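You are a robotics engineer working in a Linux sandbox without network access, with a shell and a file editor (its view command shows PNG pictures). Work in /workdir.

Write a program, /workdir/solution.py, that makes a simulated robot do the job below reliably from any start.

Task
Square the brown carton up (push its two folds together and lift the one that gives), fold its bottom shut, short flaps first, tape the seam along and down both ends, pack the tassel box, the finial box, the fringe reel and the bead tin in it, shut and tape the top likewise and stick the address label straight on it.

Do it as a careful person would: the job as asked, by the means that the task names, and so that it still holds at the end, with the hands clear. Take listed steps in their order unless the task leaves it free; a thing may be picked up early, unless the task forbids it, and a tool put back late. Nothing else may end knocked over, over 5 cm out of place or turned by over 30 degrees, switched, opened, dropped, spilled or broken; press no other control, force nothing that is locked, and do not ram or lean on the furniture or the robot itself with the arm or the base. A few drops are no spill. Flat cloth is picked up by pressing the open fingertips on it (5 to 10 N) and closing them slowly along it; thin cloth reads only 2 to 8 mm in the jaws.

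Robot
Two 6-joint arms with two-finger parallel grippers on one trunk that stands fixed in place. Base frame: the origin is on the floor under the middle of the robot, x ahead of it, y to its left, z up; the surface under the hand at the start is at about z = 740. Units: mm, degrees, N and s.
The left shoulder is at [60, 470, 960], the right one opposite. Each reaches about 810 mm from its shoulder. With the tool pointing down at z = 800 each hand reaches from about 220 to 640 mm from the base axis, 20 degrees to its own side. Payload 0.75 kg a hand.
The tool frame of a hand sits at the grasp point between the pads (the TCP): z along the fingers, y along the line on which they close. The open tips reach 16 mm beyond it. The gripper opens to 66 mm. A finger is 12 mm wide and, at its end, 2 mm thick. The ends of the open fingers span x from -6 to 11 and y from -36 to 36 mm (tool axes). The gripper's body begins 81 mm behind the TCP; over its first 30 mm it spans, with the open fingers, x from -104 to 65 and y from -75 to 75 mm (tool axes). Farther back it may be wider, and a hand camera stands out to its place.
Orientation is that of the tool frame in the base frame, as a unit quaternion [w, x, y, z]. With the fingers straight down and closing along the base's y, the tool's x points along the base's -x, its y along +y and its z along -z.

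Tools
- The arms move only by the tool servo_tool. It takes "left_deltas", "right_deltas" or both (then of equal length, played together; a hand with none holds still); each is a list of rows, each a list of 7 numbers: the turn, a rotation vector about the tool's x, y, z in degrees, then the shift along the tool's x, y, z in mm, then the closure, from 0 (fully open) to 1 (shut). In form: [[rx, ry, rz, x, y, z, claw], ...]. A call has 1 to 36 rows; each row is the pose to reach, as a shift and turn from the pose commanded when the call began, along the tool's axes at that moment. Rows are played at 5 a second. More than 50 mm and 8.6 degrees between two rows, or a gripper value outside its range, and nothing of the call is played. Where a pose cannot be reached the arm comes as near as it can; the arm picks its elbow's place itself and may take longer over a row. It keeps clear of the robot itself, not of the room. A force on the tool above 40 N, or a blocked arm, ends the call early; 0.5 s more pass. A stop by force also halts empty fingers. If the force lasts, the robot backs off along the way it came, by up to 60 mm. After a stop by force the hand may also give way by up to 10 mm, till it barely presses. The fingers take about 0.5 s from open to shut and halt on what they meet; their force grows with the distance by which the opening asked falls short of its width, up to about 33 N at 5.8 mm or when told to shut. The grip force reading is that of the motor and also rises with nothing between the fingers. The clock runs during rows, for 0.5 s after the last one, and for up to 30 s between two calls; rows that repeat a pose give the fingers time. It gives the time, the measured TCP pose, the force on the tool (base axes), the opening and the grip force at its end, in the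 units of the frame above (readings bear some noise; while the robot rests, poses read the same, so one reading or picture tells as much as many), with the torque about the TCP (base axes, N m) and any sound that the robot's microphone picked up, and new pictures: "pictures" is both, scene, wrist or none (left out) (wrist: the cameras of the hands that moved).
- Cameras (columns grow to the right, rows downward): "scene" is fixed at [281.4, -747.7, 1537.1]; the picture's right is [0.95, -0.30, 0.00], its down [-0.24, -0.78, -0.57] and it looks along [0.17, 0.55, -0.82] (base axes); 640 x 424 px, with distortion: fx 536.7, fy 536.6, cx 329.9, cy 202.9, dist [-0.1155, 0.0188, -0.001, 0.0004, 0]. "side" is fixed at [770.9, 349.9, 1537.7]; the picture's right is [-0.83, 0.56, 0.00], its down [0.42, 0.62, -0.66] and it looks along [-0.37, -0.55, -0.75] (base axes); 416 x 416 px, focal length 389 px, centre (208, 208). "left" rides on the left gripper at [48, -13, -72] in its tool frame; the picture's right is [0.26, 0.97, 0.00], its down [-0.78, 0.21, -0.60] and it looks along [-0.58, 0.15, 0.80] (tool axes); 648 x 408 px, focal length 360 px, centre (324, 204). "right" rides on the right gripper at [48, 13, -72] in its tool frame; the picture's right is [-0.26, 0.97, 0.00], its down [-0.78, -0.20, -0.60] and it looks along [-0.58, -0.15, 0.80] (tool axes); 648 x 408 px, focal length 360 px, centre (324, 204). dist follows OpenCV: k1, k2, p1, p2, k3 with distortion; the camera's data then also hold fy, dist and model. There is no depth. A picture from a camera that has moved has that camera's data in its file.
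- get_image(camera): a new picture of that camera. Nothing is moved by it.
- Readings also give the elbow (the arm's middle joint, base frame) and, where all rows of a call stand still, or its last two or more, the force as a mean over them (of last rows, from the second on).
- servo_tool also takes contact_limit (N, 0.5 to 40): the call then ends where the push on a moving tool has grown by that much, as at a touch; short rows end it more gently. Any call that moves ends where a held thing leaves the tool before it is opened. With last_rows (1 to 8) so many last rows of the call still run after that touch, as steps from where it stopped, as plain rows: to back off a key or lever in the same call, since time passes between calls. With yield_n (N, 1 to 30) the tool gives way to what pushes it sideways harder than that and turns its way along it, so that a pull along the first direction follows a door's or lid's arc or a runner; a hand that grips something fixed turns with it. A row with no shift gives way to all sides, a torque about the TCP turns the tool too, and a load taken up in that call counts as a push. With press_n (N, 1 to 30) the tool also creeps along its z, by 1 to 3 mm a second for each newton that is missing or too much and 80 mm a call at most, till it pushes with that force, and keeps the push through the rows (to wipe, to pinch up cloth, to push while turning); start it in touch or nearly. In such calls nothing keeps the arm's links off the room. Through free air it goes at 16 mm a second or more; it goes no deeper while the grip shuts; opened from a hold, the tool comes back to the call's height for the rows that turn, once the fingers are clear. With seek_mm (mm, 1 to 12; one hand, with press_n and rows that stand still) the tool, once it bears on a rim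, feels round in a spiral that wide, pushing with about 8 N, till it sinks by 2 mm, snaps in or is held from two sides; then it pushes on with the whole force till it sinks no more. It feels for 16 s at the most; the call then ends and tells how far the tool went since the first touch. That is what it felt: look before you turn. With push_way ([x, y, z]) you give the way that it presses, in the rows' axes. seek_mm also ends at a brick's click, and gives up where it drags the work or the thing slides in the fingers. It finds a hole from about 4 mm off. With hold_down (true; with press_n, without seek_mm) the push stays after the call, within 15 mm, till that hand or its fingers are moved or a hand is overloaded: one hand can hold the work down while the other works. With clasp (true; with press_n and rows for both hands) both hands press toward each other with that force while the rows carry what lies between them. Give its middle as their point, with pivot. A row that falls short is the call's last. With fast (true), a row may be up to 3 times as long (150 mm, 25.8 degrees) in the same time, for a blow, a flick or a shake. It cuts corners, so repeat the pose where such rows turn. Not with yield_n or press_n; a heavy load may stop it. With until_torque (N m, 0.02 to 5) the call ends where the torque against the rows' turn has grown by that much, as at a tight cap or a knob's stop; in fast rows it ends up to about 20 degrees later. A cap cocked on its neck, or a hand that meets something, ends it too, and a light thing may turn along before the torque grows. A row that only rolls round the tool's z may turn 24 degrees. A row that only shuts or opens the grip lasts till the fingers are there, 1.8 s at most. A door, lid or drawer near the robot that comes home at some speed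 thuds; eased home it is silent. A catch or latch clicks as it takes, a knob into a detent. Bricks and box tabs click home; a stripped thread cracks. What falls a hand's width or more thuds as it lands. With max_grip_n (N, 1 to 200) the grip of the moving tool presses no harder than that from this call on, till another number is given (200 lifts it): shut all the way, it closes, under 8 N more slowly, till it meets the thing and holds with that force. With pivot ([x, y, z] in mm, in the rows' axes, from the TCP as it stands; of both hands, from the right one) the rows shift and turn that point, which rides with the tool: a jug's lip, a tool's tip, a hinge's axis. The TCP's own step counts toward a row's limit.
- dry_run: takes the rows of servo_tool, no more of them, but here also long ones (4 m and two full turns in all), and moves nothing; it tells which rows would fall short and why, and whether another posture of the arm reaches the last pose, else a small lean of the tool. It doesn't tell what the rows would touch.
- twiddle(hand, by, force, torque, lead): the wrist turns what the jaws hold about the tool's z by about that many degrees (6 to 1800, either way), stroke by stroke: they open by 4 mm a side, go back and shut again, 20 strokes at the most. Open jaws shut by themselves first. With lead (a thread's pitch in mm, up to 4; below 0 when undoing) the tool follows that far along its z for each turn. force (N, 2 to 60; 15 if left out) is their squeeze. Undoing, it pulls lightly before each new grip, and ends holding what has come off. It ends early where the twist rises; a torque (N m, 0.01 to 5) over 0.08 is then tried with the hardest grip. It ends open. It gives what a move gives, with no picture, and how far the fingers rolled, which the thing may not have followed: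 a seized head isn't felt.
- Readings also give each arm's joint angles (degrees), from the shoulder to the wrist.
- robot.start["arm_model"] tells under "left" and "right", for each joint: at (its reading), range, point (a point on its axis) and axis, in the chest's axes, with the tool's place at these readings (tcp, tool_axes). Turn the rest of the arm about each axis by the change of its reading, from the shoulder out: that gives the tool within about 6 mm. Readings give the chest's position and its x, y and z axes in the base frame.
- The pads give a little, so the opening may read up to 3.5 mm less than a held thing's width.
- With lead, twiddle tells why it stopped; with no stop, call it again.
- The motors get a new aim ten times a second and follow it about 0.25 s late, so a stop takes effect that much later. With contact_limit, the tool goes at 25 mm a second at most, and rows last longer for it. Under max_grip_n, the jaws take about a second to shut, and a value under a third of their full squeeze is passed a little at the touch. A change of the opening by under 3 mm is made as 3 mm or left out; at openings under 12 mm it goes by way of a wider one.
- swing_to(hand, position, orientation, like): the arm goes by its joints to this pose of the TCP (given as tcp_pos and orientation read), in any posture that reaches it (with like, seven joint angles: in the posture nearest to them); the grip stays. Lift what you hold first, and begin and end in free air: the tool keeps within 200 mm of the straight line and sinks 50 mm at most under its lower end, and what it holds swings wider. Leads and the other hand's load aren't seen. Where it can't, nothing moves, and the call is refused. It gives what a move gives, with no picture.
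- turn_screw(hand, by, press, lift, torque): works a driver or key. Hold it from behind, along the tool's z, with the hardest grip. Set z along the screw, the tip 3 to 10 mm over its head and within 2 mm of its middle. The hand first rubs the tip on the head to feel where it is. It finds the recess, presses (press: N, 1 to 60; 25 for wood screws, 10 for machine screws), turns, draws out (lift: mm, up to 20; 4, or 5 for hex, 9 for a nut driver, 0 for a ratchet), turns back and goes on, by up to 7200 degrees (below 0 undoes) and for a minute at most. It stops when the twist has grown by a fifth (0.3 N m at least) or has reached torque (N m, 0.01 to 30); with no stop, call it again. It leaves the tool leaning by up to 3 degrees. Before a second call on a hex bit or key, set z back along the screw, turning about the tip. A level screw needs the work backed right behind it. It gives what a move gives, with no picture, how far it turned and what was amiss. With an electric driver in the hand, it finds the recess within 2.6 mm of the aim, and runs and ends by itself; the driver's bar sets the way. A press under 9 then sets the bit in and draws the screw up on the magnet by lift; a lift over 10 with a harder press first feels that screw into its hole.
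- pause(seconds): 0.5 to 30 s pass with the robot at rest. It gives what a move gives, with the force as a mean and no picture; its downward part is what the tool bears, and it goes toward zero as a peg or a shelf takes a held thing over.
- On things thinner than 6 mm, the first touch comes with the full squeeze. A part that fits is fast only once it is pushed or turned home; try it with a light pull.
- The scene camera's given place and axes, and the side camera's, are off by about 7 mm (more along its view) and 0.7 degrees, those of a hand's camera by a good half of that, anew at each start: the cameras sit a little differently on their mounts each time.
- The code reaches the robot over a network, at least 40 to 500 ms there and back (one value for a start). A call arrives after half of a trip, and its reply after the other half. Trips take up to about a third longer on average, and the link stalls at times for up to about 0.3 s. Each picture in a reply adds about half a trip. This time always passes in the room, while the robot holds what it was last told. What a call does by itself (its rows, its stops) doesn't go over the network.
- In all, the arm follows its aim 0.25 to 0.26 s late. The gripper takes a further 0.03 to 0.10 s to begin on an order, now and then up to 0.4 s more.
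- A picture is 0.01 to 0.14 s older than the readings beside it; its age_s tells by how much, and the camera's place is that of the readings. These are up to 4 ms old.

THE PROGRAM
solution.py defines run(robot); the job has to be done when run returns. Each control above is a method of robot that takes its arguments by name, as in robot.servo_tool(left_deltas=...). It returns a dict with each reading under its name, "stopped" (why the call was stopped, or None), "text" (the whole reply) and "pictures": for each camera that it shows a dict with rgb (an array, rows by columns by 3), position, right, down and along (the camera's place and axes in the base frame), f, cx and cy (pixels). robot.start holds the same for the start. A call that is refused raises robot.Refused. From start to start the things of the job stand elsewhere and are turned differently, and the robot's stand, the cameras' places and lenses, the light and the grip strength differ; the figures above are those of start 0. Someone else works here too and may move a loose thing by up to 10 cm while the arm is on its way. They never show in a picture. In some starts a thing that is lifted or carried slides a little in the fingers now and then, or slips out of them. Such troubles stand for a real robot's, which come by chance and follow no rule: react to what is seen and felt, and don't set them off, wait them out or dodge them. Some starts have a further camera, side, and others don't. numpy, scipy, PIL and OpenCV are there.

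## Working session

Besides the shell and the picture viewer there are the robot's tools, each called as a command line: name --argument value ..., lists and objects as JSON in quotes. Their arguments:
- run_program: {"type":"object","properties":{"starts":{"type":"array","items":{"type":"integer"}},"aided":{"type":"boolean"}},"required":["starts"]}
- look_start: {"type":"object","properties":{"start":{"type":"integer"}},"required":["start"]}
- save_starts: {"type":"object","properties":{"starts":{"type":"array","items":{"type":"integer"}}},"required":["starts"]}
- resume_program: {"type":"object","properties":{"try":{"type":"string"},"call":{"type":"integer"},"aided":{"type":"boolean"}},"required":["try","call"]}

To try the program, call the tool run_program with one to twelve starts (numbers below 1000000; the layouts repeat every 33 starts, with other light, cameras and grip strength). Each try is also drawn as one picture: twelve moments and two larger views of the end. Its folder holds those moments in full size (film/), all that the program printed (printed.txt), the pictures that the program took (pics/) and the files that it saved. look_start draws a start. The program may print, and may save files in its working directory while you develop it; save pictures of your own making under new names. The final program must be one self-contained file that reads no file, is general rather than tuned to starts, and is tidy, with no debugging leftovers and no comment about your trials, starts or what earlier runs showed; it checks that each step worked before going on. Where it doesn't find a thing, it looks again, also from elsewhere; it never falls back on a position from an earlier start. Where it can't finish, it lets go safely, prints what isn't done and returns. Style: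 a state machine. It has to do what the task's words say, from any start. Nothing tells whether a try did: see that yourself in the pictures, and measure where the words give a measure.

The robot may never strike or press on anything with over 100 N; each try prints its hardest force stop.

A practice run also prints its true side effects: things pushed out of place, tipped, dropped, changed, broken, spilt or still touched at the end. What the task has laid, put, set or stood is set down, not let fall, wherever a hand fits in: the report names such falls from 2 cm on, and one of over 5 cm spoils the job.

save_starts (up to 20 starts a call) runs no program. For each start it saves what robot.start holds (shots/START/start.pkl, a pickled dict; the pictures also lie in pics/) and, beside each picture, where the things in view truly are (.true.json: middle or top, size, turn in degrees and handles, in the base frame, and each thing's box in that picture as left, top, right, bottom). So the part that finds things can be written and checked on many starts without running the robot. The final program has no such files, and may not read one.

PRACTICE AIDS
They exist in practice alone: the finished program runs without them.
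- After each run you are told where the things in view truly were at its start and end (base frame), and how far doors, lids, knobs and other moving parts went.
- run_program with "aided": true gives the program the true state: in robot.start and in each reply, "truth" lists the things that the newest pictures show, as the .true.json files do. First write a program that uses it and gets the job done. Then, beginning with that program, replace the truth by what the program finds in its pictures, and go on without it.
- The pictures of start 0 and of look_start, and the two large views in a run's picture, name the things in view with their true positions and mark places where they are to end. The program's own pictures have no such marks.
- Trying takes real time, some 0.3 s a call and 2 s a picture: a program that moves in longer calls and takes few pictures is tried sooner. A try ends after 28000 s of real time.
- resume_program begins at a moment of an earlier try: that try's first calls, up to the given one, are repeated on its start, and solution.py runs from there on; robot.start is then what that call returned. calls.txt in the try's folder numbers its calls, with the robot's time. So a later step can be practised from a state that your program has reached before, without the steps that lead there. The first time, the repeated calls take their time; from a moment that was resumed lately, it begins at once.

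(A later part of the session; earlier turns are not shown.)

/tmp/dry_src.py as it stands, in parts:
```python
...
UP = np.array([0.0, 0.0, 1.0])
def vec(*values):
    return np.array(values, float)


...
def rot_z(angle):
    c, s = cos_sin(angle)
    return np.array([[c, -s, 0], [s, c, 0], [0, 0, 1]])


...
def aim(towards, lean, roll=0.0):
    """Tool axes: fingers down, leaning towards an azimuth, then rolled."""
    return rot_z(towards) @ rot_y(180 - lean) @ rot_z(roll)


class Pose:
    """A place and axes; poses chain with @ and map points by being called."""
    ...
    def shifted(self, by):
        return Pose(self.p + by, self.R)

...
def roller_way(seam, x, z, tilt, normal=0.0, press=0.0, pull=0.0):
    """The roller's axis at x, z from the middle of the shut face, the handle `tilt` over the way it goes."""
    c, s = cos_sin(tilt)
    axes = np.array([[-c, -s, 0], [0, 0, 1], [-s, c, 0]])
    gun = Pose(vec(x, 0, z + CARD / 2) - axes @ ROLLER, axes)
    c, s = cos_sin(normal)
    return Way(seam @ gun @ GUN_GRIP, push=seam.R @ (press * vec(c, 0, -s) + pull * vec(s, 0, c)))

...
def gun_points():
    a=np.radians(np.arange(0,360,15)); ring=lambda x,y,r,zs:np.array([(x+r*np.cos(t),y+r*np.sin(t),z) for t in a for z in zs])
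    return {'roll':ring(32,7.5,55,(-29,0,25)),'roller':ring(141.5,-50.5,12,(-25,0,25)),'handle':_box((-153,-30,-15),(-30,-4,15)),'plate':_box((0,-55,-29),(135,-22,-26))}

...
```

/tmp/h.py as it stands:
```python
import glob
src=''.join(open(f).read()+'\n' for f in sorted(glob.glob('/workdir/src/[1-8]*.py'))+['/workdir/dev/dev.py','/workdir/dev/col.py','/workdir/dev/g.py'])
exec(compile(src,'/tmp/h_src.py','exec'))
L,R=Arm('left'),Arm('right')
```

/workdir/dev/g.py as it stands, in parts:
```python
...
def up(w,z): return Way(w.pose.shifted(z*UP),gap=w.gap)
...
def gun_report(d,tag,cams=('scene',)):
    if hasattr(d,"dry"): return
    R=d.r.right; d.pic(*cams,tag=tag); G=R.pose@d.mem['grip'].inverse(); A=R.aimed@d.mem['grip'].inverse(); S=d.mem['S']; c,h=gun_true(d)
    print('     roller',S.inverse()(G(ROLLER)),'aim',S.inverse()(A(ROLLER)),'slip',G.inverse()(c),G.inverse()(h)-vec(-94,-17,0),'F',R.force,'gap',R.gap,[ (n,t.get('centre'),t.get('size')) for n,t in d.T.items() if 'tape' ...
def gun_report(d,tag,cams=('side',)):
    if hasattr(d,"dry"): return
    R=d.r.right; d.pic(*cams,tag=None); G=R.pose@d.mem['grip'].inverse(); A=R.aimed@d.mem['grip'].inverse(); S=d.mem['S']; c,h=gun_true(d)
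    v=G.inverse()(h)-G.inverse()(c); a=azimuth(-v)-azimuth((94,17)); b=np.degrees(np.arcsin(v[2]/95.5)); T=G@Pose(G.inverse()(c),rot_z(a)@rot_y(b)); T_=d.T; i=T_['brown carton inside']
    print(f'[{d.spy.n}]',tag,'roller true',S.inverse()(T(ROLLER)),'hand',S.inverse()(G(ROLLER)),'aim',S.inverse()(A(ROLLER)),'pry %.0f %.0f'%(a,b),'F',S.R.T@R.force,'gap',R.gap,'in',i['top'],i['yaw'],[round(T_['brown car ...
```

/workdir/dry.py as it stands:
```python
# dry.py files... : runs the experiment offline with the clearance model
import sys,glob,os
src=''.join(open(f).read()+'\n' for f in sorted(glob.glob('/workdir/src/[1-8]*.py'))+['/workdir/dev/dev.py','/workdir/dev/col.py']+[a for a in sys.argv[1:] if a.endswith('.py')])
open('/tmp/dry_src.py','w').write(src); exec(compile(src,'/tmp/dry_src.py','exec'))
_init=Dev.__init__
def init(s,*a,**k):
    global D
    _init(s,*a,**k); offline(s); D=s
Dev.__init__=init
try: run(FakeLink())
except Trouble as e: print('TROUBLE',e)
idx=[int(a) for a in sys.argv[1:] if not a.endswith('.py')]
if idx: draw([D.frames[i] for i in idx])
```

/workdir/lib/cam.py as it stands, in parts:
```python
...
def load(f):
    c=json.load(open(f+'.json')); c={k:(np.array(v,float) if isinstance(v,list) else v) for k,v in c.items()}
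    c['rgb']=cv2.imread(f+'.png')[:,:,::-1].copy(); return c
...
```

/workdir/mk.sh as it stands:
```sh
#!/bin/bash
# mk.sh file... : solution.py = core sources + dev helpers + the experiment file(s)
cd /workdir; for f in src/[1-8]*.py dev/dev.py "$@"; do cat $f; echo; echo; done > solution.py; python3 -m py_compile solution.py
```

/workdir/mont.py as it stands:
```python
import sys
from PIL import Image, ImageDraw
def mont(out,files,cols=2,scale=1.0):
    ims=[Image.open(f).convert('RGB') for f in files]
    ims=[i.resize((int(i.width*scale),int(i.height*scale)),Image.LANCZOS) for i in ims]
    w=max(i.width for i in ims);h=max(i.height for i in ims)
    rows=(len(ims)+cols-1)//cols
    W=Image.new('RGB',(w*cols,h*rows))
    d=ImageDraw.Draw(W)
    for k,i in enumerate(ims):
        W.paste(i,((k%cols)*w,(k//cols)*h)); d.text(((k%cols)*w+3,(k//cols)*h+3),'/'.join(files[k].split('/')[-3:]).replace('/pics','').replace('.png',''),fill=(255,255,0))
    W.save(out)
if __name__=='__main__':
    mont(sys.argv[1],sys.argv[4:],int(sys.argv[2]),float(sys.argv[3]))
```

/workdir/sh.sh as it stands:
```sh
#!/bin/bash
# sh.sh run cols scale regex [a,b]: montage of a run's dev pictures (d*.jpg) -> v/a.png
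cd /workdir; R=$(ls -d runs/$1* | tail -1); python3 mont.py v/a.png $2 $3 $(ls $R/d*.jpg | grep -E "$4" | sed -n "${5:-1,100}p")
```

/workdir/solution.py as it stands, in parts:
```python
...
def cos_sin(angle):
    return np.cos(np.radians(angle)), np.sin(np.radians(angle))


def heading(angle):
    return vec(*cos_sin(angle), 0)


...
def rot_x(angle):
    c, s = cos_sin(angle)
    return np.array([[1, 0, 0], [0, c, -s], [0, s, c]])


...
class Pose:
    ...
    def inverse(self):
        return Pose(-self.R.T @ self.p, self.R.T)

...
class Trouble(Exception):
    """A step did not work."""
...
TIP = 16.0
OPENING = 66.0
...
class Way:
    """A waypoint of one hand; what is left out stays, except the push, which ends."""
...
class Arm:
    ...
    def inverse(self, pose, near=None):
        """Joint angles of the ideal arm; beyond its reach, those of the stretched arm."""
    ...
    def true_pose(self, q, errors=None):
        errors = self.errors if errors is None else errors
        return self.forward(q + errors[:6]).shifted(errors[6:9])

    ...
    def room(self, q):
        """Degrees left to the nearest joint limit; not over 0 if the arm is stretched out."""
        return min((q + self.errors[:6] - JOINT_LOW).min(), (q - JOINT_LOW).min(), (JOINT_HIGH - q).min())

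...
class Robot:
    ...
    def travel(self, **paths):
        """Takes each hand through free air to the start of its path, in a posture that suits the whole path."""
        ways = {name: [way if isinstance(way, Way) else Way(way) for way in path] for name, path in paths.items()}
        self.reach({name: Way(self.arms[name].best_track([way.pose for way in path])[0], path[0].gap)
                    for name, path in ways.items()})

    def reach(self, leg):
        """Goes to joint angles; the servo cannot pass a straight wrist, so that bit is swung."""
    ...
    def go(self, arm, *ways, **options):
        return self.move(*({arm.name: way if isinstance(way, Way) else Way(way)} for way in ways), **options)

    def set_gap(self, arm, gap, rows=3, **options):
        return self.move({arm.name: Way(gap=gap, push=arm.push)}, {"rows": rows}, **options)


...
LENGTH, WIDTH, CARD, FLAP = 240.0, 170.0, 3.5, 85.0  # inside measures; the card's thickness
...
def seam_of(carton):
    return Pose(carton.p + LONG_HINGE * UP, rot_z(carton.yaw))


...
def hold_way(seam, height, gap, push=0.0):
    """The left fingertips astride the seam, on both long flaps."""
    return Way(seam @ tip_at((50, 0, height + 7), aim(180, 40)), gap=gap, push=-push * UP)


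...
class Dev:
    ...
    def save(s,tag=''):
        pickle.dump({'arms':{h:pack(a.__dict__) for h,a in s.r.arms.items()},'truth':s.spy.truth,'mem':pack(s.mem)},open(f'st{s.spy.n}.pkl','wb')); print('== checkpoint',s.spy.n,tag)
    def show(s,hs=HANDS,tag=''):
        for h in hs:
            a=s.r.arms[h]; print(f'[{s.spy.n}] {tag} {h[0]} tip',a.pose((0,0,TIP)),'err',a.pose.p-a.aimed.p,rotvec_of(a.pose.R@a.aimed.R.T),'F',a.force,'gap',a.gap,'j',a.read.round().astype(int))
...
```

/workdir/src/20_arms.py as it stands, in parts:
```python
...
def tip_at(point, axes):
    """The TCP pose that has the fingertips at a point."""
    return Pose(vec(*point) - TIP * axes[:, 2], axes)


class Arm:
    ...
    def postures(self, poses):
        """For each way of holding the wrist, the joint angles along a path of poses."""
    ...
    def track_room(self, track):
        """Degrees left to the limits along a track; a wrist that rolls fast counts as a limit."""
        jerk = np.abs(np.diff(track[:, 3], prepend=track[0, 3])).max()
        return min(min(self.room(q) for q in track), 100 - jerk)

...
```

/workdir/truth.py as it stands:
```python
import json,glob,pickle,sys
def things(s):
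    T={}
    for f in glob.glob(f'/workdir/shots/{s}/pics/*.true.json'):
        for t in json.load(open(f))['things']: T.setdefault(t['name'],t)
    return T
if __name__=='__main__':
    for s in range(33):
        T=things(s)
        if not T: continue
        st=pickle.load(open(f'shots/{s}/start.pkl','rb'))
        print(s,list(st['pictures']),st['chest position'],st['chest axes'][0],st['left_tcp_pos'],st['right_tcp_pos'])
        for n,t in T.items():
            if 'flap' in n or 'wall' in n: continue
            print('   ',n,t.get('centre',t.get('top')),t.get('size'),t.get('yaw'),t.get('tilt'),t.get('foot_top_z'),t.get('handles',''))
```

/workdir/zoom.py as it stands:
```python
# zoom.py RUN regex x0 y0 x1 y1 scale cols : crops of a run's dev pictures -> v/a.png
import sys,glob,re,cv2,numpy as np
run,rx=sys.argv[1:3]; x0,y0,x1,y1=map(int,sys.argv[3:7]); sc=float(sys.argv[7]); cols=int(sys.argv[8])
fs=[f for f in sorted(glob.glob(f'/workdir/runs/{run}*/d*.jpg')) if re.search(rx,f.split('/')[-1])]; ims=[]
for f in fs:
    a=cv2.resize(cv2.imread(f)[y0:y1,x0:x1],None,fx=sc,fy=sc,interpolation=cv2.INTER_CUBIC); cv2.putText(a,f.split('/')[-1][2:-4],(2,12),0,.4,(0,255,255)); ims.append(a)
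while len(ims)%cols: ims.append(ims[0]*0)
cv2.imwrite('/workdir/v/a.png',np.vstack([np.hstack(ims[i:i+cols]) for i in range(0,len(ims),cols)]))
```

```bash
cd /workdir; cat > /tmp/a.py <<'E'
exec(open('/tmp/h.py').read())
R.errors=vec(*json.load(open('/workdir/dev/cal.json'))['18']['right'])
S=Pose((399,-112,927),rot_z(131))
w=lambda *a:roller_way(S,*a)
path=[w(-175,60,95),w(-160,-55,95),w(-136,0,95),w(-60,12,80),w(0,12,70),w(110,12,45),w(136,-70,38)]
for t in R.postures([p.pose for p in path]): print(t, R.track_room(t))
for yaw in (-10,0,10):
  for lean in (36,):
    for roll in (0,180):
      g=Pose((459,-533,769),rot_z(yaw))@tip_at((-42,-17,-11),aim(0,lean,roll))
      for t in R.postures([g.shifted(150*UP),g]): print(yaw,roll,t.round(), R.track_room(t).round())
E
python3 /tmp/a.py; tail -3 runs/039_start18/calls.txt; ls runs/039_start18; python3 - <<'E'
import sys; sys.path.insert(0,'/workdir')
from truth import things
for s in range(23):
    T=things(s); g=T.get('red tape gun'); print(s, g and (g['centre'],g['yaw']))
E
```

```text
[[ 11.9   2.3  80.8  32.9  51.1 -35.9]
 [ 13.9   2.6 102.5  46.9  32.8 -54.5]
 [ 17.4  -1.2  96.4  35.3  37.9 -39.3]
 [ 43.9  -7.   99.7 -15.5  32.1   6.6]
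 [ 63.1  -2.4  96.1 -45.   42.9  33.1]
 [ 89.5  25.6  68.6 -66.7  73.3  38. ]
 [ 93.4  39.1  66.4 -72.2  75.5  45.5]] 30.905955373981854
[[  11.9    2.3   80.8 -147.1  -54.1  144.1]
 [  13.9    2.6  102.5 -133.1  -35.8  125.5]
 [  17.4   -1.2   96.4 -144.7  -40.9  140.7]
 [  43.9   -7.    99.7 -195.5  -35.   186.6]
 [  63.1   -2.4   96.1 -225.   -45.9  213.1]
 [  89.5   25.6   68.6 -246.7  -76.3  218. ]
 [  93.4   39.1   66.4 -252.2  -78.5  225.5]] -77.21470234083264
-10 0 [[-12. -13. 141.   5.  14.  -6.]
 [-12.  20. 146.  -5. -24.   2.]] 32.0
-10 0 [[ -12.  -13.  141. -175.  -17.  174.]
 [ -12.   20.  146. -185.   21.  182.]] -10.0
-10 180 [[-12. -13. 141.   5.  14. 174.]
 [-12.  20. 146.  -5. -24. 182.]] -7.0
-10 180 [[ -12.  -13.  141. -175.  -17.   -6.]
 [ -12.   20.  146. -185.   21.    2.]] -10.0
0 0 [[-19. -11. 139.  33.  19. -48.]
 [-19.  21. 145. -31. -24.  13.]] 33.0
0 0 [[ -19.  -11.  139. -147.  -22.  132.]
 [ -19.   21.  145. -211.   21.  193.]] -36.0
0 180 [[-19. -11. 139.  33.  19. 132.]
 [-19.  21. 145. -31. -24. 193.]] -18.0
0 180 [[ -19.  -11.  139. -147.  -22.  -48.]
 [ -19.   21.  145. -211.   21.   13.]] -36.0
10 0 [[ -25.   -8.  136.   44.   27.  -70.]
 [ -25.   22.  141.  123.   23. -155.]] 19.0
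10 0 [[ -25.   -8.  136. -136.  -30.  110.]
 [ -25.   22.  141.  -57.  -26.   25.]] 21.0
10 180 [[-25.  -8. 136.  44.  27. 110.]
 [-25.  22. 141. 123.  23.  25.]] 21.0
10 180 [[ -25.   -8.  136. -136.  -30.  -70.]
 [ -25.   22.  141.  -57.  -26. -155.]] 19.0
183 380.0 s servo_tool
184 382.4 s servo_tool
185 385.9 s servo_tool
calls.txt
d0170_side_first.jpg
d0172_side_second.jpg
d0174_side_flat.jpg
d0178_side_held.jpg
film
film.png
pics
printed.txt
solution.py
st178.pkl
0 None
1 None
2 None
3 None
4 None
5 None
6 None
7 ([485.0, -524.0, 769.0], -4.0)
8 None
9 None
10 None
11 None
12 None
13 None
14 None
15 None
16 None
17 None
18 None
19 None
20 None
21 None
22 None
```

```bash
cd /workdir; python3 mont.py v/a.png 4 0.75 $(for s in 0 1 2 3 4 5 6 7 8 9 10 11; do echo shots/$s/pics/000_scene.png; done)
```

```text
(no output)
```

View /workdir/v/a.png

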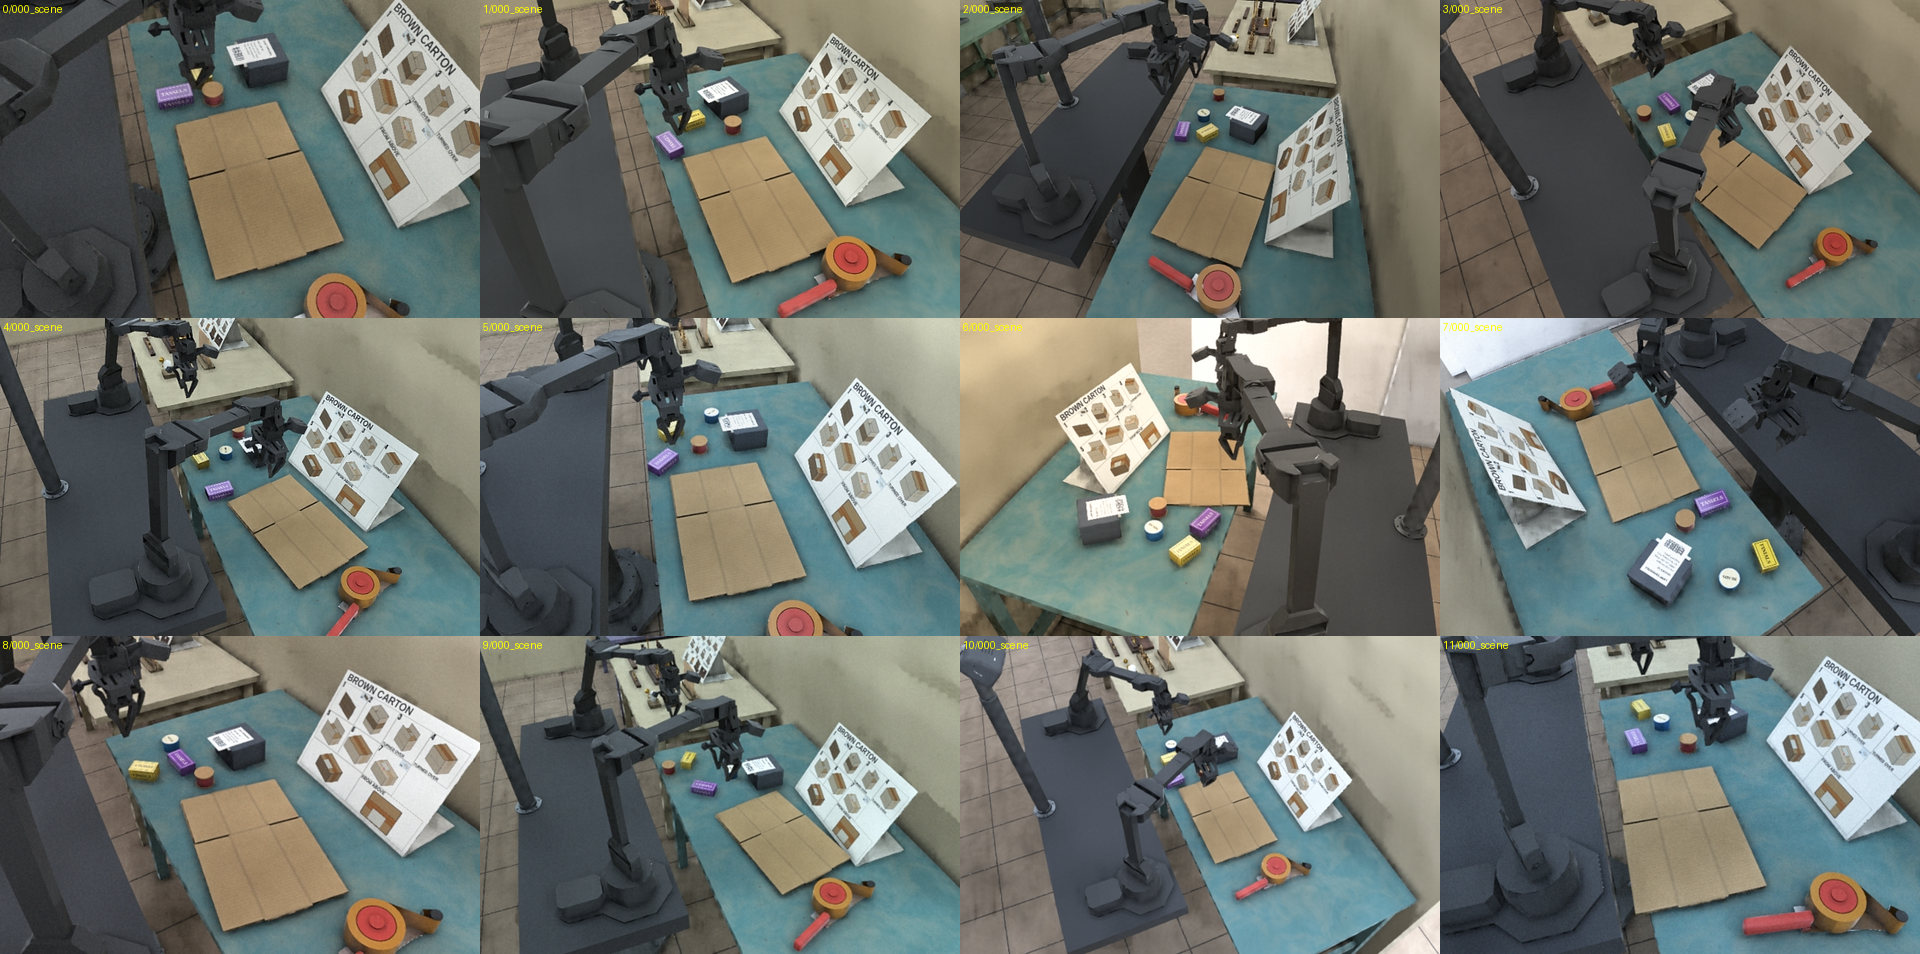

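```bash
cd /workdir; ls -l --time-style=full-iso runs/006_*/printed.txt runs/006_*/solution.py; cat > src/50_tape.py <<'E'
# ---------------------------------------------------------------- the tape gun
# The gun's frame, as it lies on its side: x to the nose, z up.

ROLLER = vec(141.5, -50.5, 0)
GUN_WEIGHT = 4.5
HANDLE_HOLD = (-42, -17, -11)


def gun_grip(arm, gun):
    """The hand's pose in the gun's frame and the joints for it, with the wrist bent the way that taping needs."""
    for lean, twist in ((lean, twist) for lean in (36, 43, 29, 50) for twist in (0, 3, -3, 6, -6)):
        tracks = arm.postures([gun @ tip_at(HANDLE_HOLD, aim(twist, lean, 180))])
        q = max((track[0] for track in tracks), key=lambda q: q[4])
        if q[4] > 15 and arm.room(q) > 5:
            return tip_at(HANDLE_HOLD, aim(0, lean, 180)), q
    raise Trouble("the tape gun is out of reach")


def hover(arm, q, height):
    """Joint angles that have the fingertips higher up, with the wrist held as it is."""
    def miss(bends):
        tip = arm.true_pose(np.r_[q[0], bends, q[3:]])((0, 0, TIP)) - target
        return [tip[2], tip @ heading(arm.side * q[0]) / 2, (bends[1] - q[2]) / 10]

    target = arm.true_pose(q)((0, 0, TIP)) + height * UP
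    return np.r_[q[0], least_squares(miss, q[1:3]).x, q[3:]]


def take_gun(robot, gun):
    arm = robot.right
    grip, q = gun_grip(arm, gun)
    robot.reach({"right": Way(hover(arm, q, 200), OPENING)})
    robot.go(arm, *(hover(arm, q, height) for height in (120, 60, 25, 0)), speed=120)
    robot.set_gap(arm, 0, rows=5)
    arm.load, arm.point = (GUN_WEIGHT, grip.inverse()((10, 0, 0))), grip.inverse()(ROLLER)
    robot.go(arm, *(hover(arm, q, height) for height in (25, 60, 120, 250)), speed=120)
    return grip, q


def roller_way(seam, grip, x, z, tilt, normal=0.0, press=0.0, pull=0.0):
    """The roller's axis at x, z from the middle of the shut face, the handle `tilt` over the way it goes."""
    c, s = cos_sin(tilt)
    axes = np.array([[-c, -s, 0], [0, 0, 1], [-s, c, 0]])
    gun = Pose(vec(x, 0, z + CARD / 2) - axes @ ROLLER, axes)
    c, s = cos_sin(normal)
    return Way(seam @ gun @ grip, push=seam.R @ (press * vec(c, 0, -s) + pull * vec(s, 0, c)))


def steady_way(seam, height, push=0.0):
    """The left fingertips on the far long flap, out of the gun's way."""
    return Way(seam @ tip_at((75, -62, height + 7), aim(125, 48)), gap=20, push=-push * UP)
E
cat > dev/e3.py <<'E'
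def run(robot):
    d=Dev(robot,state=(39,178)); r=d.r; L,R=r.left,r.right
    K2=up_((399,-112),131); S=d.mem['S']=seam_of(K2); setK(d,K2,lb=90,rb=90,fb=90,bb=90)
    grip,q=take_gun(r,Pose((459,-533,769),rot_z(5))); d.mem['grip']=grip; d.mem['q']=q; d.show(['right'])
    if hasattr(d,'dry'): R.carry={k:grip.inverse()(v) for k,v in gun_points().items()}
    w=lambda *a:roller_way(S,grip,*a)
    path=[w(-175,90,95),w(-160,-55,95),w(-136,0,95),w(0,12,70),w(110,12,45),w(136,-70,38)]
    r.travel(right=path); r.go(R,w(-165,0,95),path[1]); gun_report(d,'ready',('side',)); d.save()
    r.go(R,w(-135.5,-55,95,0,0),w(-135.5,-55,95,0,3),speed=30)
    r.go(R,w(-134,-5,95,0,3),w(-128,6,95,35,3),w(-124,15,95,60,2,2),w(-116,13,95,90,3),speed=15)
    r.go(R,w(-10,12,85,90,3),speed=30); gun_report(d,'mid',('side',)); d.save()
    r.go(L,hold_way(S,30,34),steady_way(S,30),steady_way(S,0),steady_way(S,0,12),speed=80); gun_report(d,'steady',('side','left')); d.save()
    r.go(R,w(112,12,40,90,3),speed=30); gun_report(d,'far',('side',)); d.save()
    r.go(R,w(122,12,38,100,3),w(129,6,38,135,3),w(135,-5,38,165,3),w(135.5,-15,38,180,3),speed=15); gun_report(d,'over',('side',)); d.save()
    r.go(R,w(135.5,-65,38,180,3),speed=25); gun_report(d,'down',('side','scene')); d.save()
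    for t in (48,58,68):
        r.go(R,w(135.5,-65,t,180,3),spin=10); gun_report(d,f'tilt{t}',('side',))
    d.save()
E
cat >> dev/g.py <<'E'
def setK(d,K,**fl): d.mem.update(K=K,th=90,held=0,fl=fl)
def up_(C,az,z=876): return Pose((*C,z),rot_z(az)@rot_x(180))
def trueK(d,K):
    if hasattr(d,'dry'): return K
    i=d.T['brown carton inside']; return up_(i['top'][:2],i['yaw']+180)
E
python3 dry.py dev/g.py dev/e3.py 0 3 4 9 12
```

```text
-rw-r--r-- 1 agent agent    0 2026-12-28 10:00:33.309983570 +0000 runs/006_start1/printed.txt
-rw-r--r-- 1 agent agent 1440 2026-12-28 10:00:32.773088512 +0000 runs/006_start1/solution.py
-rw-r--r-- 1 agent agent    0 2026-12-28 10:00:34.152748310 +0000 runs/006_start18/printed.txt
-rw-r--r-- 1 agent agent 1440 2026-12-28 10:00:33.606956292 +0000 runs/006_start18/solution.py
~179 rows 33 room {'r': 25, 'r5': 22} 
~180 rows 11 room {'r': 25, 'r5': 22} 
~181 rows 6 room {'r': 35, 'r5': 22} 
~182 rows 13 room {'r': 25, 'r5': 22} 
   j [-22 -26 153 136  22  19]
~183 rows 27 room {'r': 28, 'r5': 23} 
~184 rows 5 room {'r': 67, 'r5': 33} 
~185 rows 6 room {'r': 68, 'r5': 30} r.roller/rw:0@4 r.plate/rw:8@4
~186 rows 29 room {'r': 69, 'r5': 30} r.roller/rw:-2@17 r.roller/rb:-1@18 r.roller/fb:1@22 r.roller/bb:1@22 r.plate/rw:7@15 r.plate/rb:9@15
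~187 rows 24 room {'r': 73, 'r5': 31} r.roller/fb:0@22 r.roller/bb:0@22 r.roller/rb:4@17 r.roller/rw:5@0
~188 rows 13 room {'l': 36, 'l5': 34} l.tip/bb:1@12
~190 rows 45 room {'r': 40, 'r5': 33} r.roller/fb:-2@1 r.roller/bb:-2@1 r.roller/lb:-2@16 r.plate/bb:1@22 r.roller/lw:4@44 r.plate/lb:5@22
~191 rows 19 room {'r': 34, 'r5': 77} r.roller/lw:-2@11 r.roller/fb:0@0 r.roller/bb:0@0 r.roller/lb:0@12 r.plate/lw:9@18 r.plate/lb:11@18
~192 rows 10 room {'r': 31, 'r5': 76} r.roller/lw:0@0 r.plate/lw:0@9 r.plate/lb:1@2 r.plate/bb:6@1 r.roller/lb:7@0
~193 rows 5 room {'r': 33, 'r5': 69} r.plate/lw:-2@0 r.roller/lw:0@3
~194 rows 5 room {'r': 42, 'r5': 61} r.plate/lw:-2@2 r.roller/lw:0@3 r.roll/lw:10@4 r.roll/fb:12@4 r.roll/bb:12@4 r.roll/lb:12@4
~195 rows 5 room {'r': 50, 'r5': 52} r.plate/lw:-1@4 r.roller/lw:0@3 r.roll/fb:4@4 r.roll/bb:4@4 r.roll/lw:6@2 r.plate/lb:7@4 r.roll/lb:8@4
```

View /workdir/v/a.png

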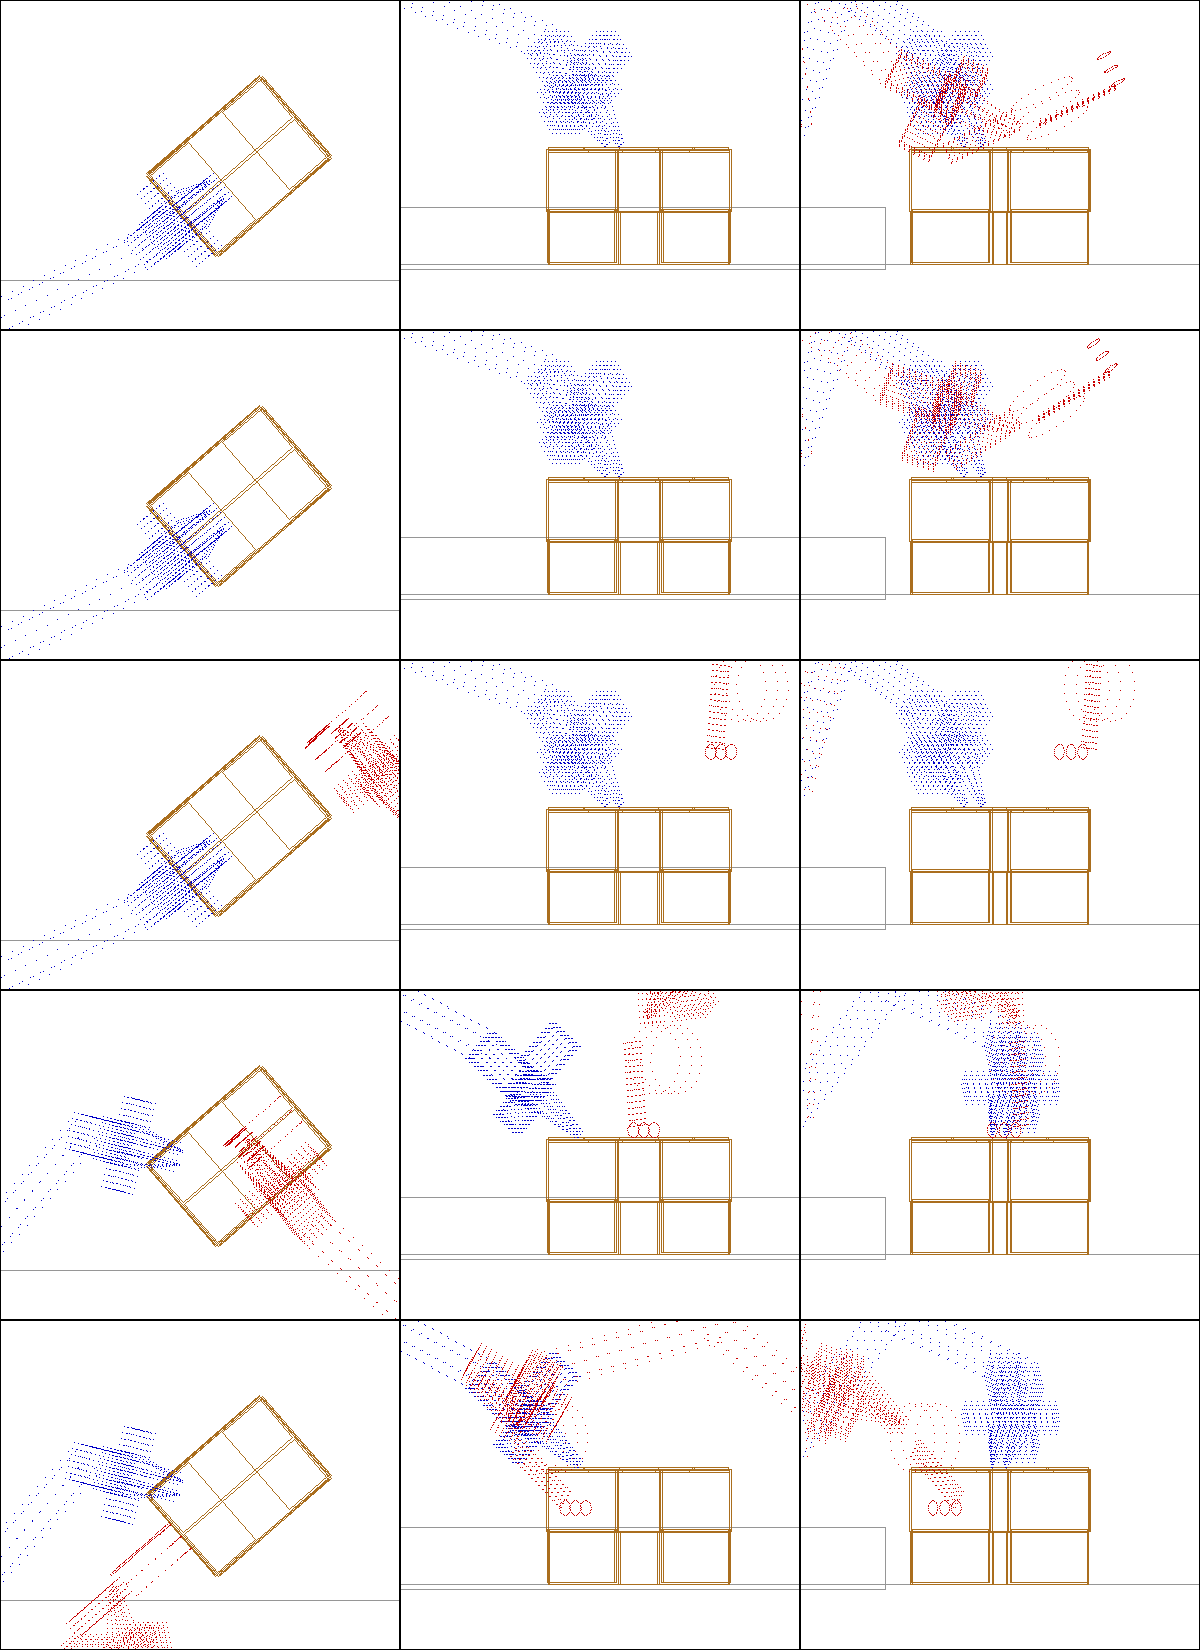

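```bash
cd /workdir; ./mk.sh dev/g.py dev/e3.py
```

```text
(no output)
```

resume_program --try "039_start18" --call 178 --aided true

```text
start 18: the program ran to its end; ended at 433 s after 28 calls; force stops 0; side effects: order back bottom is still touched; order gun is still touched; picture: runs/040_start18/film.png
truly, at the start (base frame, mm): brown carton middle [435.0, -115.0, 742.0], turned -90.0 degrees; tassel box middle [305.0, 103.0, 755.0], turned 164.0 degrees; brown carton inside top [390.0, -115.0, 828.0], turned -90.0 degrees; finial box middle [437.0, 223.0, 757.0], turned -154.0 degrees; fringe reel middle [431.0, 52.0, 759.0], turned 13.0 degrees; bead tin middle [343.0, 252.0, 757.0], turned -142.0 degrees; address label middle [540.0, 130.0, 815.0], turned -90.0 degrees; brown carton front bottom flap middle [341.0, -115.0, 742.0], turned to 0.0 degrees (shut 90.0, open 0.0); brown carton left wall middle [435.0, -80.0, 749.0], turned to 2.0 degrees (shut 90.0, open 0.0); brown carton left bottom flap middle [345.0, -80.0, 749.0], turned to 0.0 degrees (shut 90.0, open 0.0); brown carton back wall middle [435.0, -285.0, 752.0], turned to 178.0 degrees (shut 90.0, open 0.0); brown carton back bottom flap middle [341.0, -285.0, 752.0], turned to 0.0 degrees (shut 90.0, open 0.0); brown carton left top flap middle [525.0, -80.0, 749.0], turned to 0.0 degrees (shut 90.0, open 0.0); brown carton front top flap middle [529.0, -115.0, 742.0], turned to 0.0 degrees (shut 90.0, open 0.0); brown carton back top flap middle [529.0, -285.0, 752.0], turned to 0.0 degrees (shut 90.0, open 0.0); label feeder middle [566.0, 130.0, 777.0], turned -90.0 degrees
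truly, at the end (base frame, mm): brown carton middle [334.0, -169.0, 876.0], turned -49.0 degrees; tassel box middle [300.0, 361.0, 755.0], turned -180.0 degrees; brown carton inside top [399.0, -112.0, 921.0], turned -49.0 degrees; finial box middle [437.0, 223.0, 757.0], turned -154.0 degrees; fringe reel middle [416.0, 369.0, 759.0], turned 60.0 degrees; bead tin middle [343.0, 252.0, 757.0], turned -142.0 degrees; address label middle [540.0, 130.0, 815.0], turned -90.0 degrees; brown carton left bottom flap middle [348.0, -56.0, 923.0], turned to 90.0 degrees (shut 90.0, open 0.0); red tape gun middle [288.0, 3.0, 1020.0], turned -46.0 degrees; brown carton back bottom flap middle [435.0, -87.0, 927.0], turned to 90.3 degrees (shut 90.0, open 0.0); brown carton left wall middle [321.0, -22.0, 876.0], turned to 88.2 degrees (shut 90.0, open 0.0); brown carton back wall middle [468.0, -59.0, 876.0], turned to 91.8 degrees (shut 90.0, open 0.0); brown carton front bottom flap middle [366.0, -141.0, 927.0], turned to 90.3 degrees (shut 90.0, open 0.0); brown carton left top flap middle [321.0, -22.0, 787.0], turned to -0.0 degrees (shut 90.0, open 0.0); brown carton back top flap middle [466.0, -60.0, 783.0], turned to 2.8 degrees (shut 90.0, open 0.0); label feeder middle [566.0, 130.0, 777.0], turned -90.0 degrees
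truly, parts that move: brown carton front bottom flap turns from 90 (shut) to 0 (open) degrees: 0 at the start, -1.4 to 90.3 on the way, 90.3 at the end; brown carton left wall turns from 90 (shut) to 0 (open) degrees: 2 at the start, 2 to 89.8 on the way, 88.2 at the end; brown carton left bottom flap turns from 90 (shut) to 0 (open) degrees: 0 at the start, 0 to 90 on the way, 90 at the end; brown carton back wall turns from 90 (shut) to 0 (open) degrees: 178 at the start, 90.2 to 178 on the way, 91.8 at the end; brown carton back bottom flap turns from 90 (shut) to 0 (open) degrees: 0 at the start, -1.4 to 90.3 on the way, 90.3 at the end; brown carton left top flap turns from 90 (shut) to 0 (open) degrees: 0 at the start, 0 to 0 on the way, -0 at the end; brown carton front top flap turns from 90 (shut) to 0 (open) degrees: 0 at the start, -1.4 to 4.2 on the way, 1.4 at the end; brown carton back top flap turns from 90 (shut) to 0 (open) degrees: 0 at the start, 0 to 3.8 on the way, 2.8 at the end
[182]  r tip [ 418.4 -556.5 1007.1] err [-0.3 -2.7 -0.8] [ 0.6  0.  -1. ] F [ 6.2 -7.5 -3. ] gap 21.8 j [-22 -26 153 137  22  18]
[185] ready roller true [-158.7    6.8  -55.4] hand [-160.2    1.4  -52.9] aim [-160.    -0.   -53.2] pry -0 -0 F [-1.9 -1.   0.5] gap 21.8 in [399.0, -112.0, 921.0] -49.0 [90, 90] []
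== checkpoint 185 
   ! 188 servo_tool ['heard: rip, rip, rip']
[189] mid roller true [-13.8   1.2  13. ] hand [-12.9  -1.7  15.9] aim [-10.    0.   13.7] pry 1 1 F [-2.9  7.7 -3.9] gap 21.8 in [399.0, -112.0, 921.0] -49.0 [90, 90] []
== checkpoint 189 
   ! 190 servo_tool ['heard: rip']
[192] steady roller true [-12.1   3.2  13.3] hand [-10.4  -2.   16.6] aim [-10.    0.   13.7] pry 1 0 F [-1.   6.5 -3.9] gap 21.8 in [399.0, -112.0, 921.0] -49.0 [90, 90] []
== checkpoint 192 
   ! 193 servo_tool ['heard: rip, rip, rip, rip']
   ! 194 servo_tool ['heard: rip']
[195] far roller true [108.    7.1  13.7] hand [110.8  -0.2  12.6] aim [112.   -0.   13.8] pry 1 -1 F [-12.7  10.1  -5.2] gap 21.8 in [399.0, -112.0, 921.0] -49.0 [90, 90] []
== checkpoint 195 
[197] over roller true [132.7   5.2 -12.6] hand [134.    0.7 -10.8] aim [135.5   0.  -13.2] pry 0 0 F [ 3.8 -2.1  0. ] gap 21.8 in [399.0, -112.0, 921.0] -49.0 [90, 90] []
== checkpoint 197 
[200] down roller true [133.1   6.1 -59.8] hand [133.6   1.2 -58. ] aim [135.5   0.  -63.2] pry -0 -0 F [ 1.8 -1.1 -0.2] gap 21.8 in [399.0, -112.0, 921.0] -49.0 [90, 90] []
== checkpoint 200 
[202] tilt48 roller true [132.7   6.2 -66.8] hand [133.    0.6 -64.7] aim [135.5   0.  -63.2] pry -0 -0 F [ 15.7 -11.2  -4.5] gap 21.8 in [399.0, -112.0, 921.0] -49.0 [90, 90] []
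[204] tilt58 roller true [142.5   6.3 -62.1] hand [142.2   0.9 -60.4] aim [135.5   0.  -63.2] pry -0 -0 F [15.1 -9.  -2.2] gap 21.8 in [399.0, -112.0, 921.0] -49.0 [90, 90] []
[206] tilt68 roller true [153.7   8.6 -57.1] hand [152.3   0.4 -55.1] aim [135.5  -0.  -63.3] pry -1 -1 F [14.7 -7.6  1.6] gap 21.8 in [399.0, -112.0, 921.0] -49.0 [90, 90] []
== checkpoint 206
```

```bash
cd /workdir; ./sh.sh 040 4 1 .
```

```text
(no output)
```

View /workdir/v/a.png

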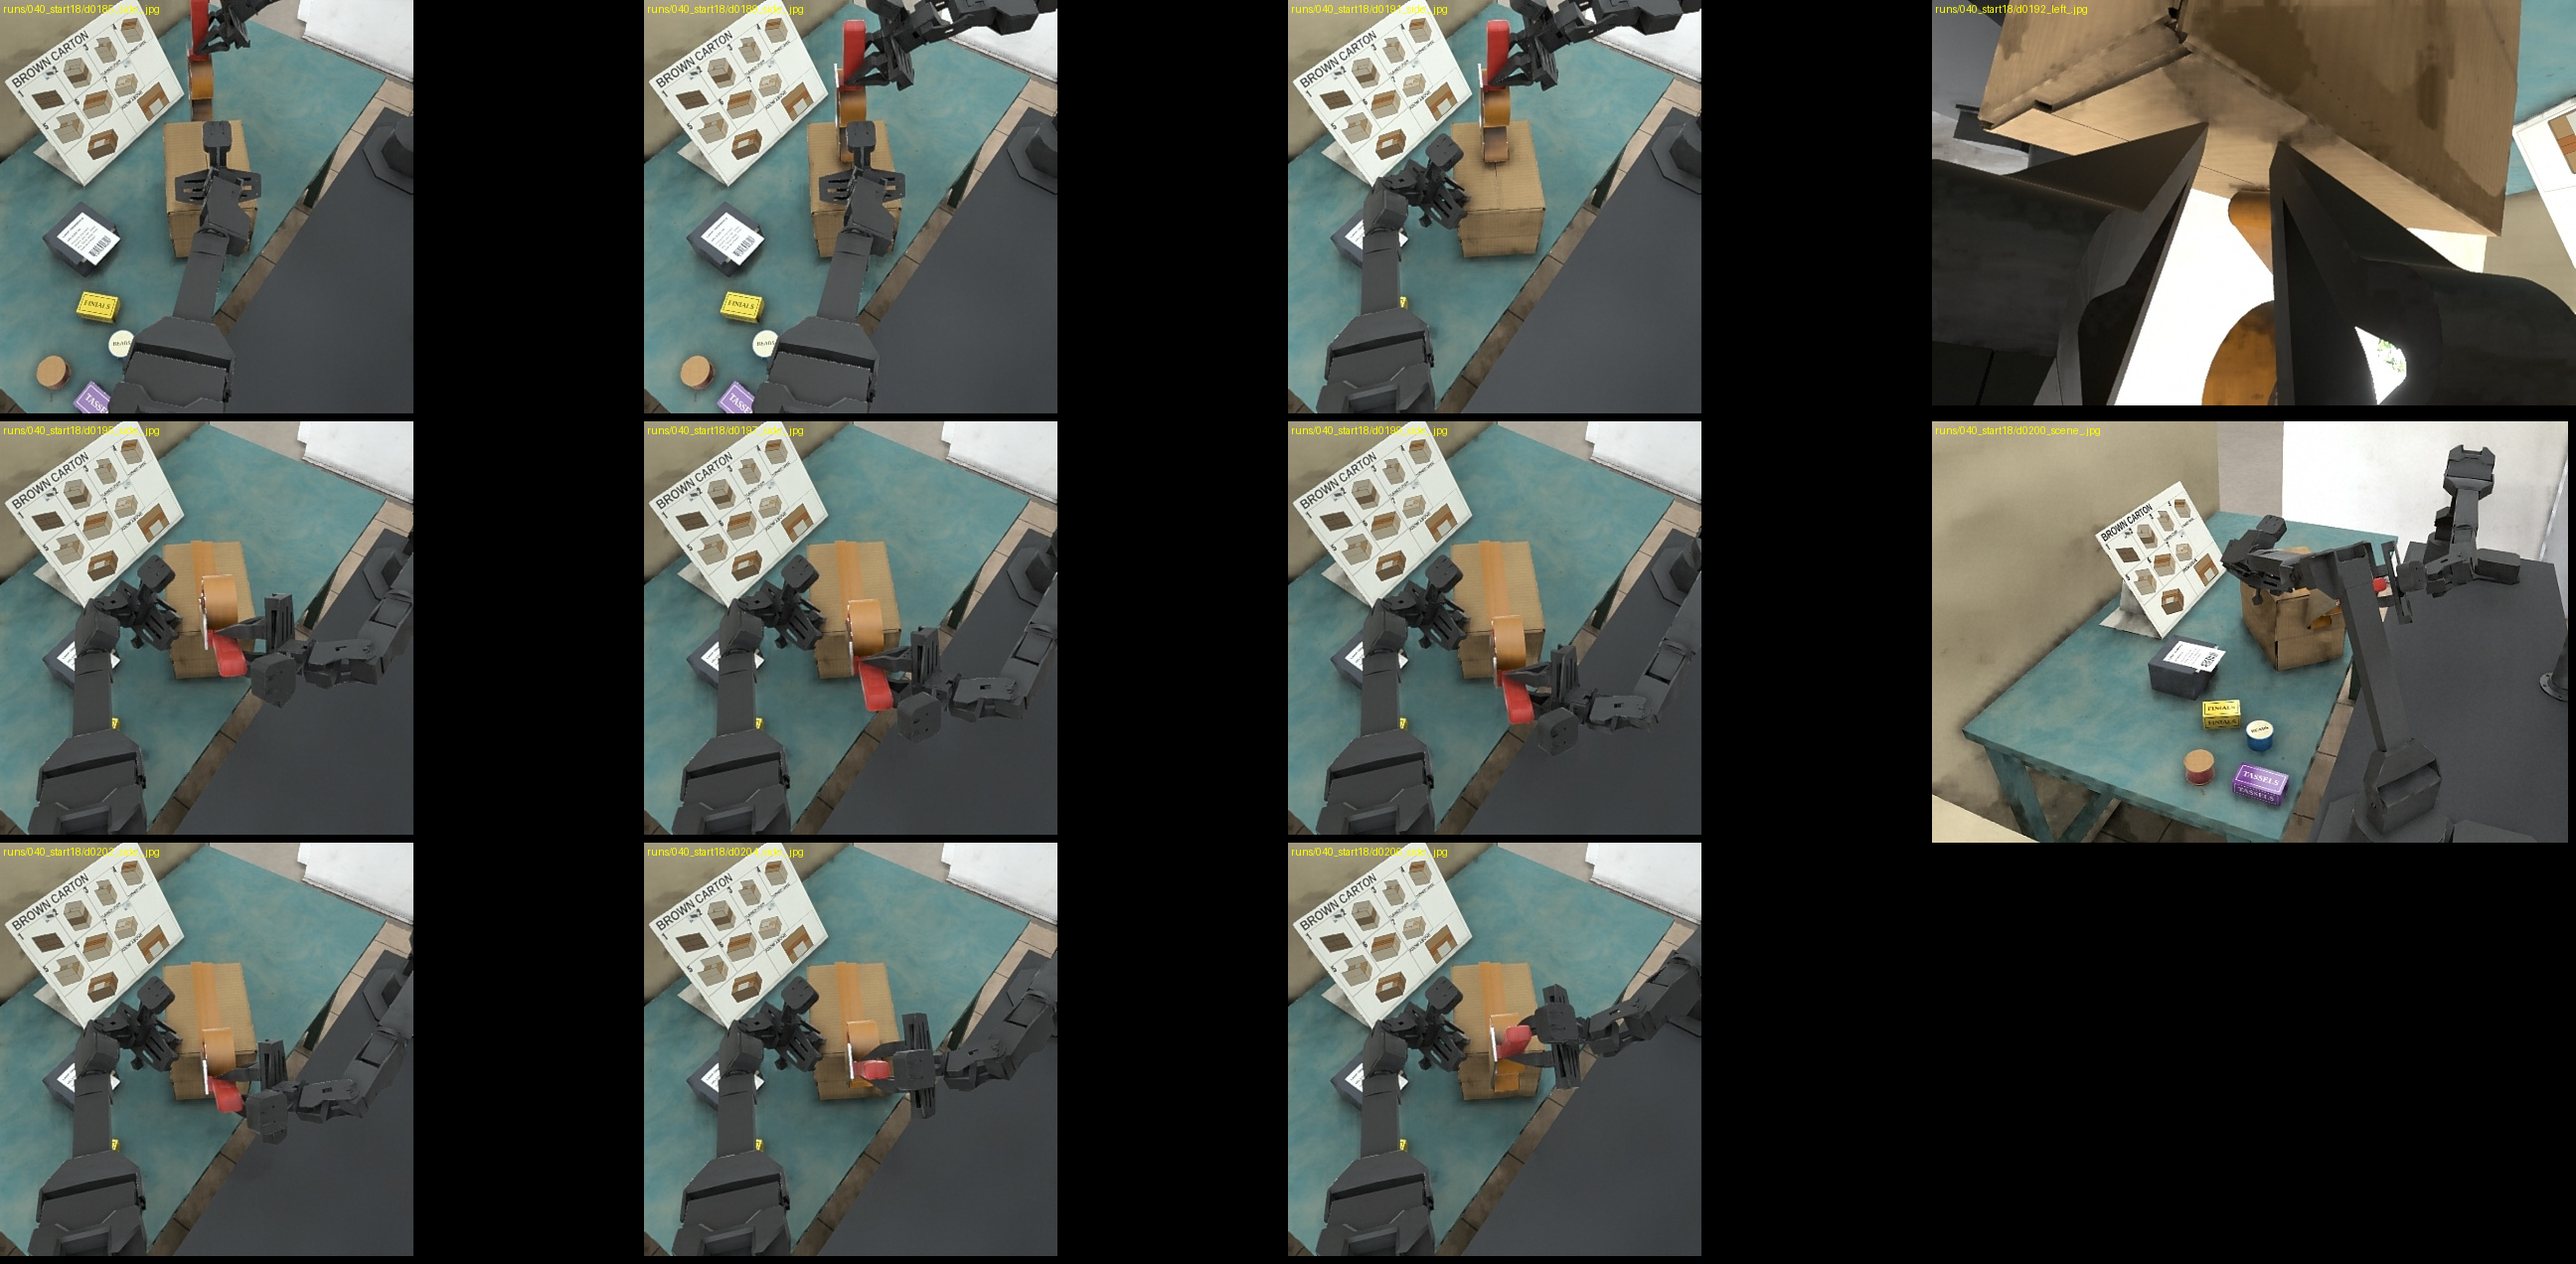

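```bash
cd /workdir; ls runs/040_start18/film; python3 - <<'E'
import cv2,numpy as np
a=cv2.imread('runs/040_start18/film.png'); print(a.shape)
h=a.shape[0]
cv2.imwrite('v/b.png',a[int(h*0.55):])
E
python3 zoom.py 040 'd020[0-9]_scene' 280 100 460 280 4 1; cp v/a.png v/c.png; python3 zoom.py 040 'd0(199|20.)_side' 150 140 290 290 3 4; python3 - <<'E'
import cv2,numpy as np
a=cv2.imread('/workdir/v/a.png'); c=cv2.imread('/workdir/v/c.png'); c=cv2.resize(c,(450,450)); cv2.imwrite('/workdir/v/a.png',np.hstack([a,c]))
E
```

```text
00_341s.png
01_361s.png
02_361s.png
03_381s.png
04_381s.png
05_406s.png
06_406s.png
07_427s.png
08_427s.png
09_427s.png
10_427s.png
11_433s.png
(1000, 1280, 3)
```

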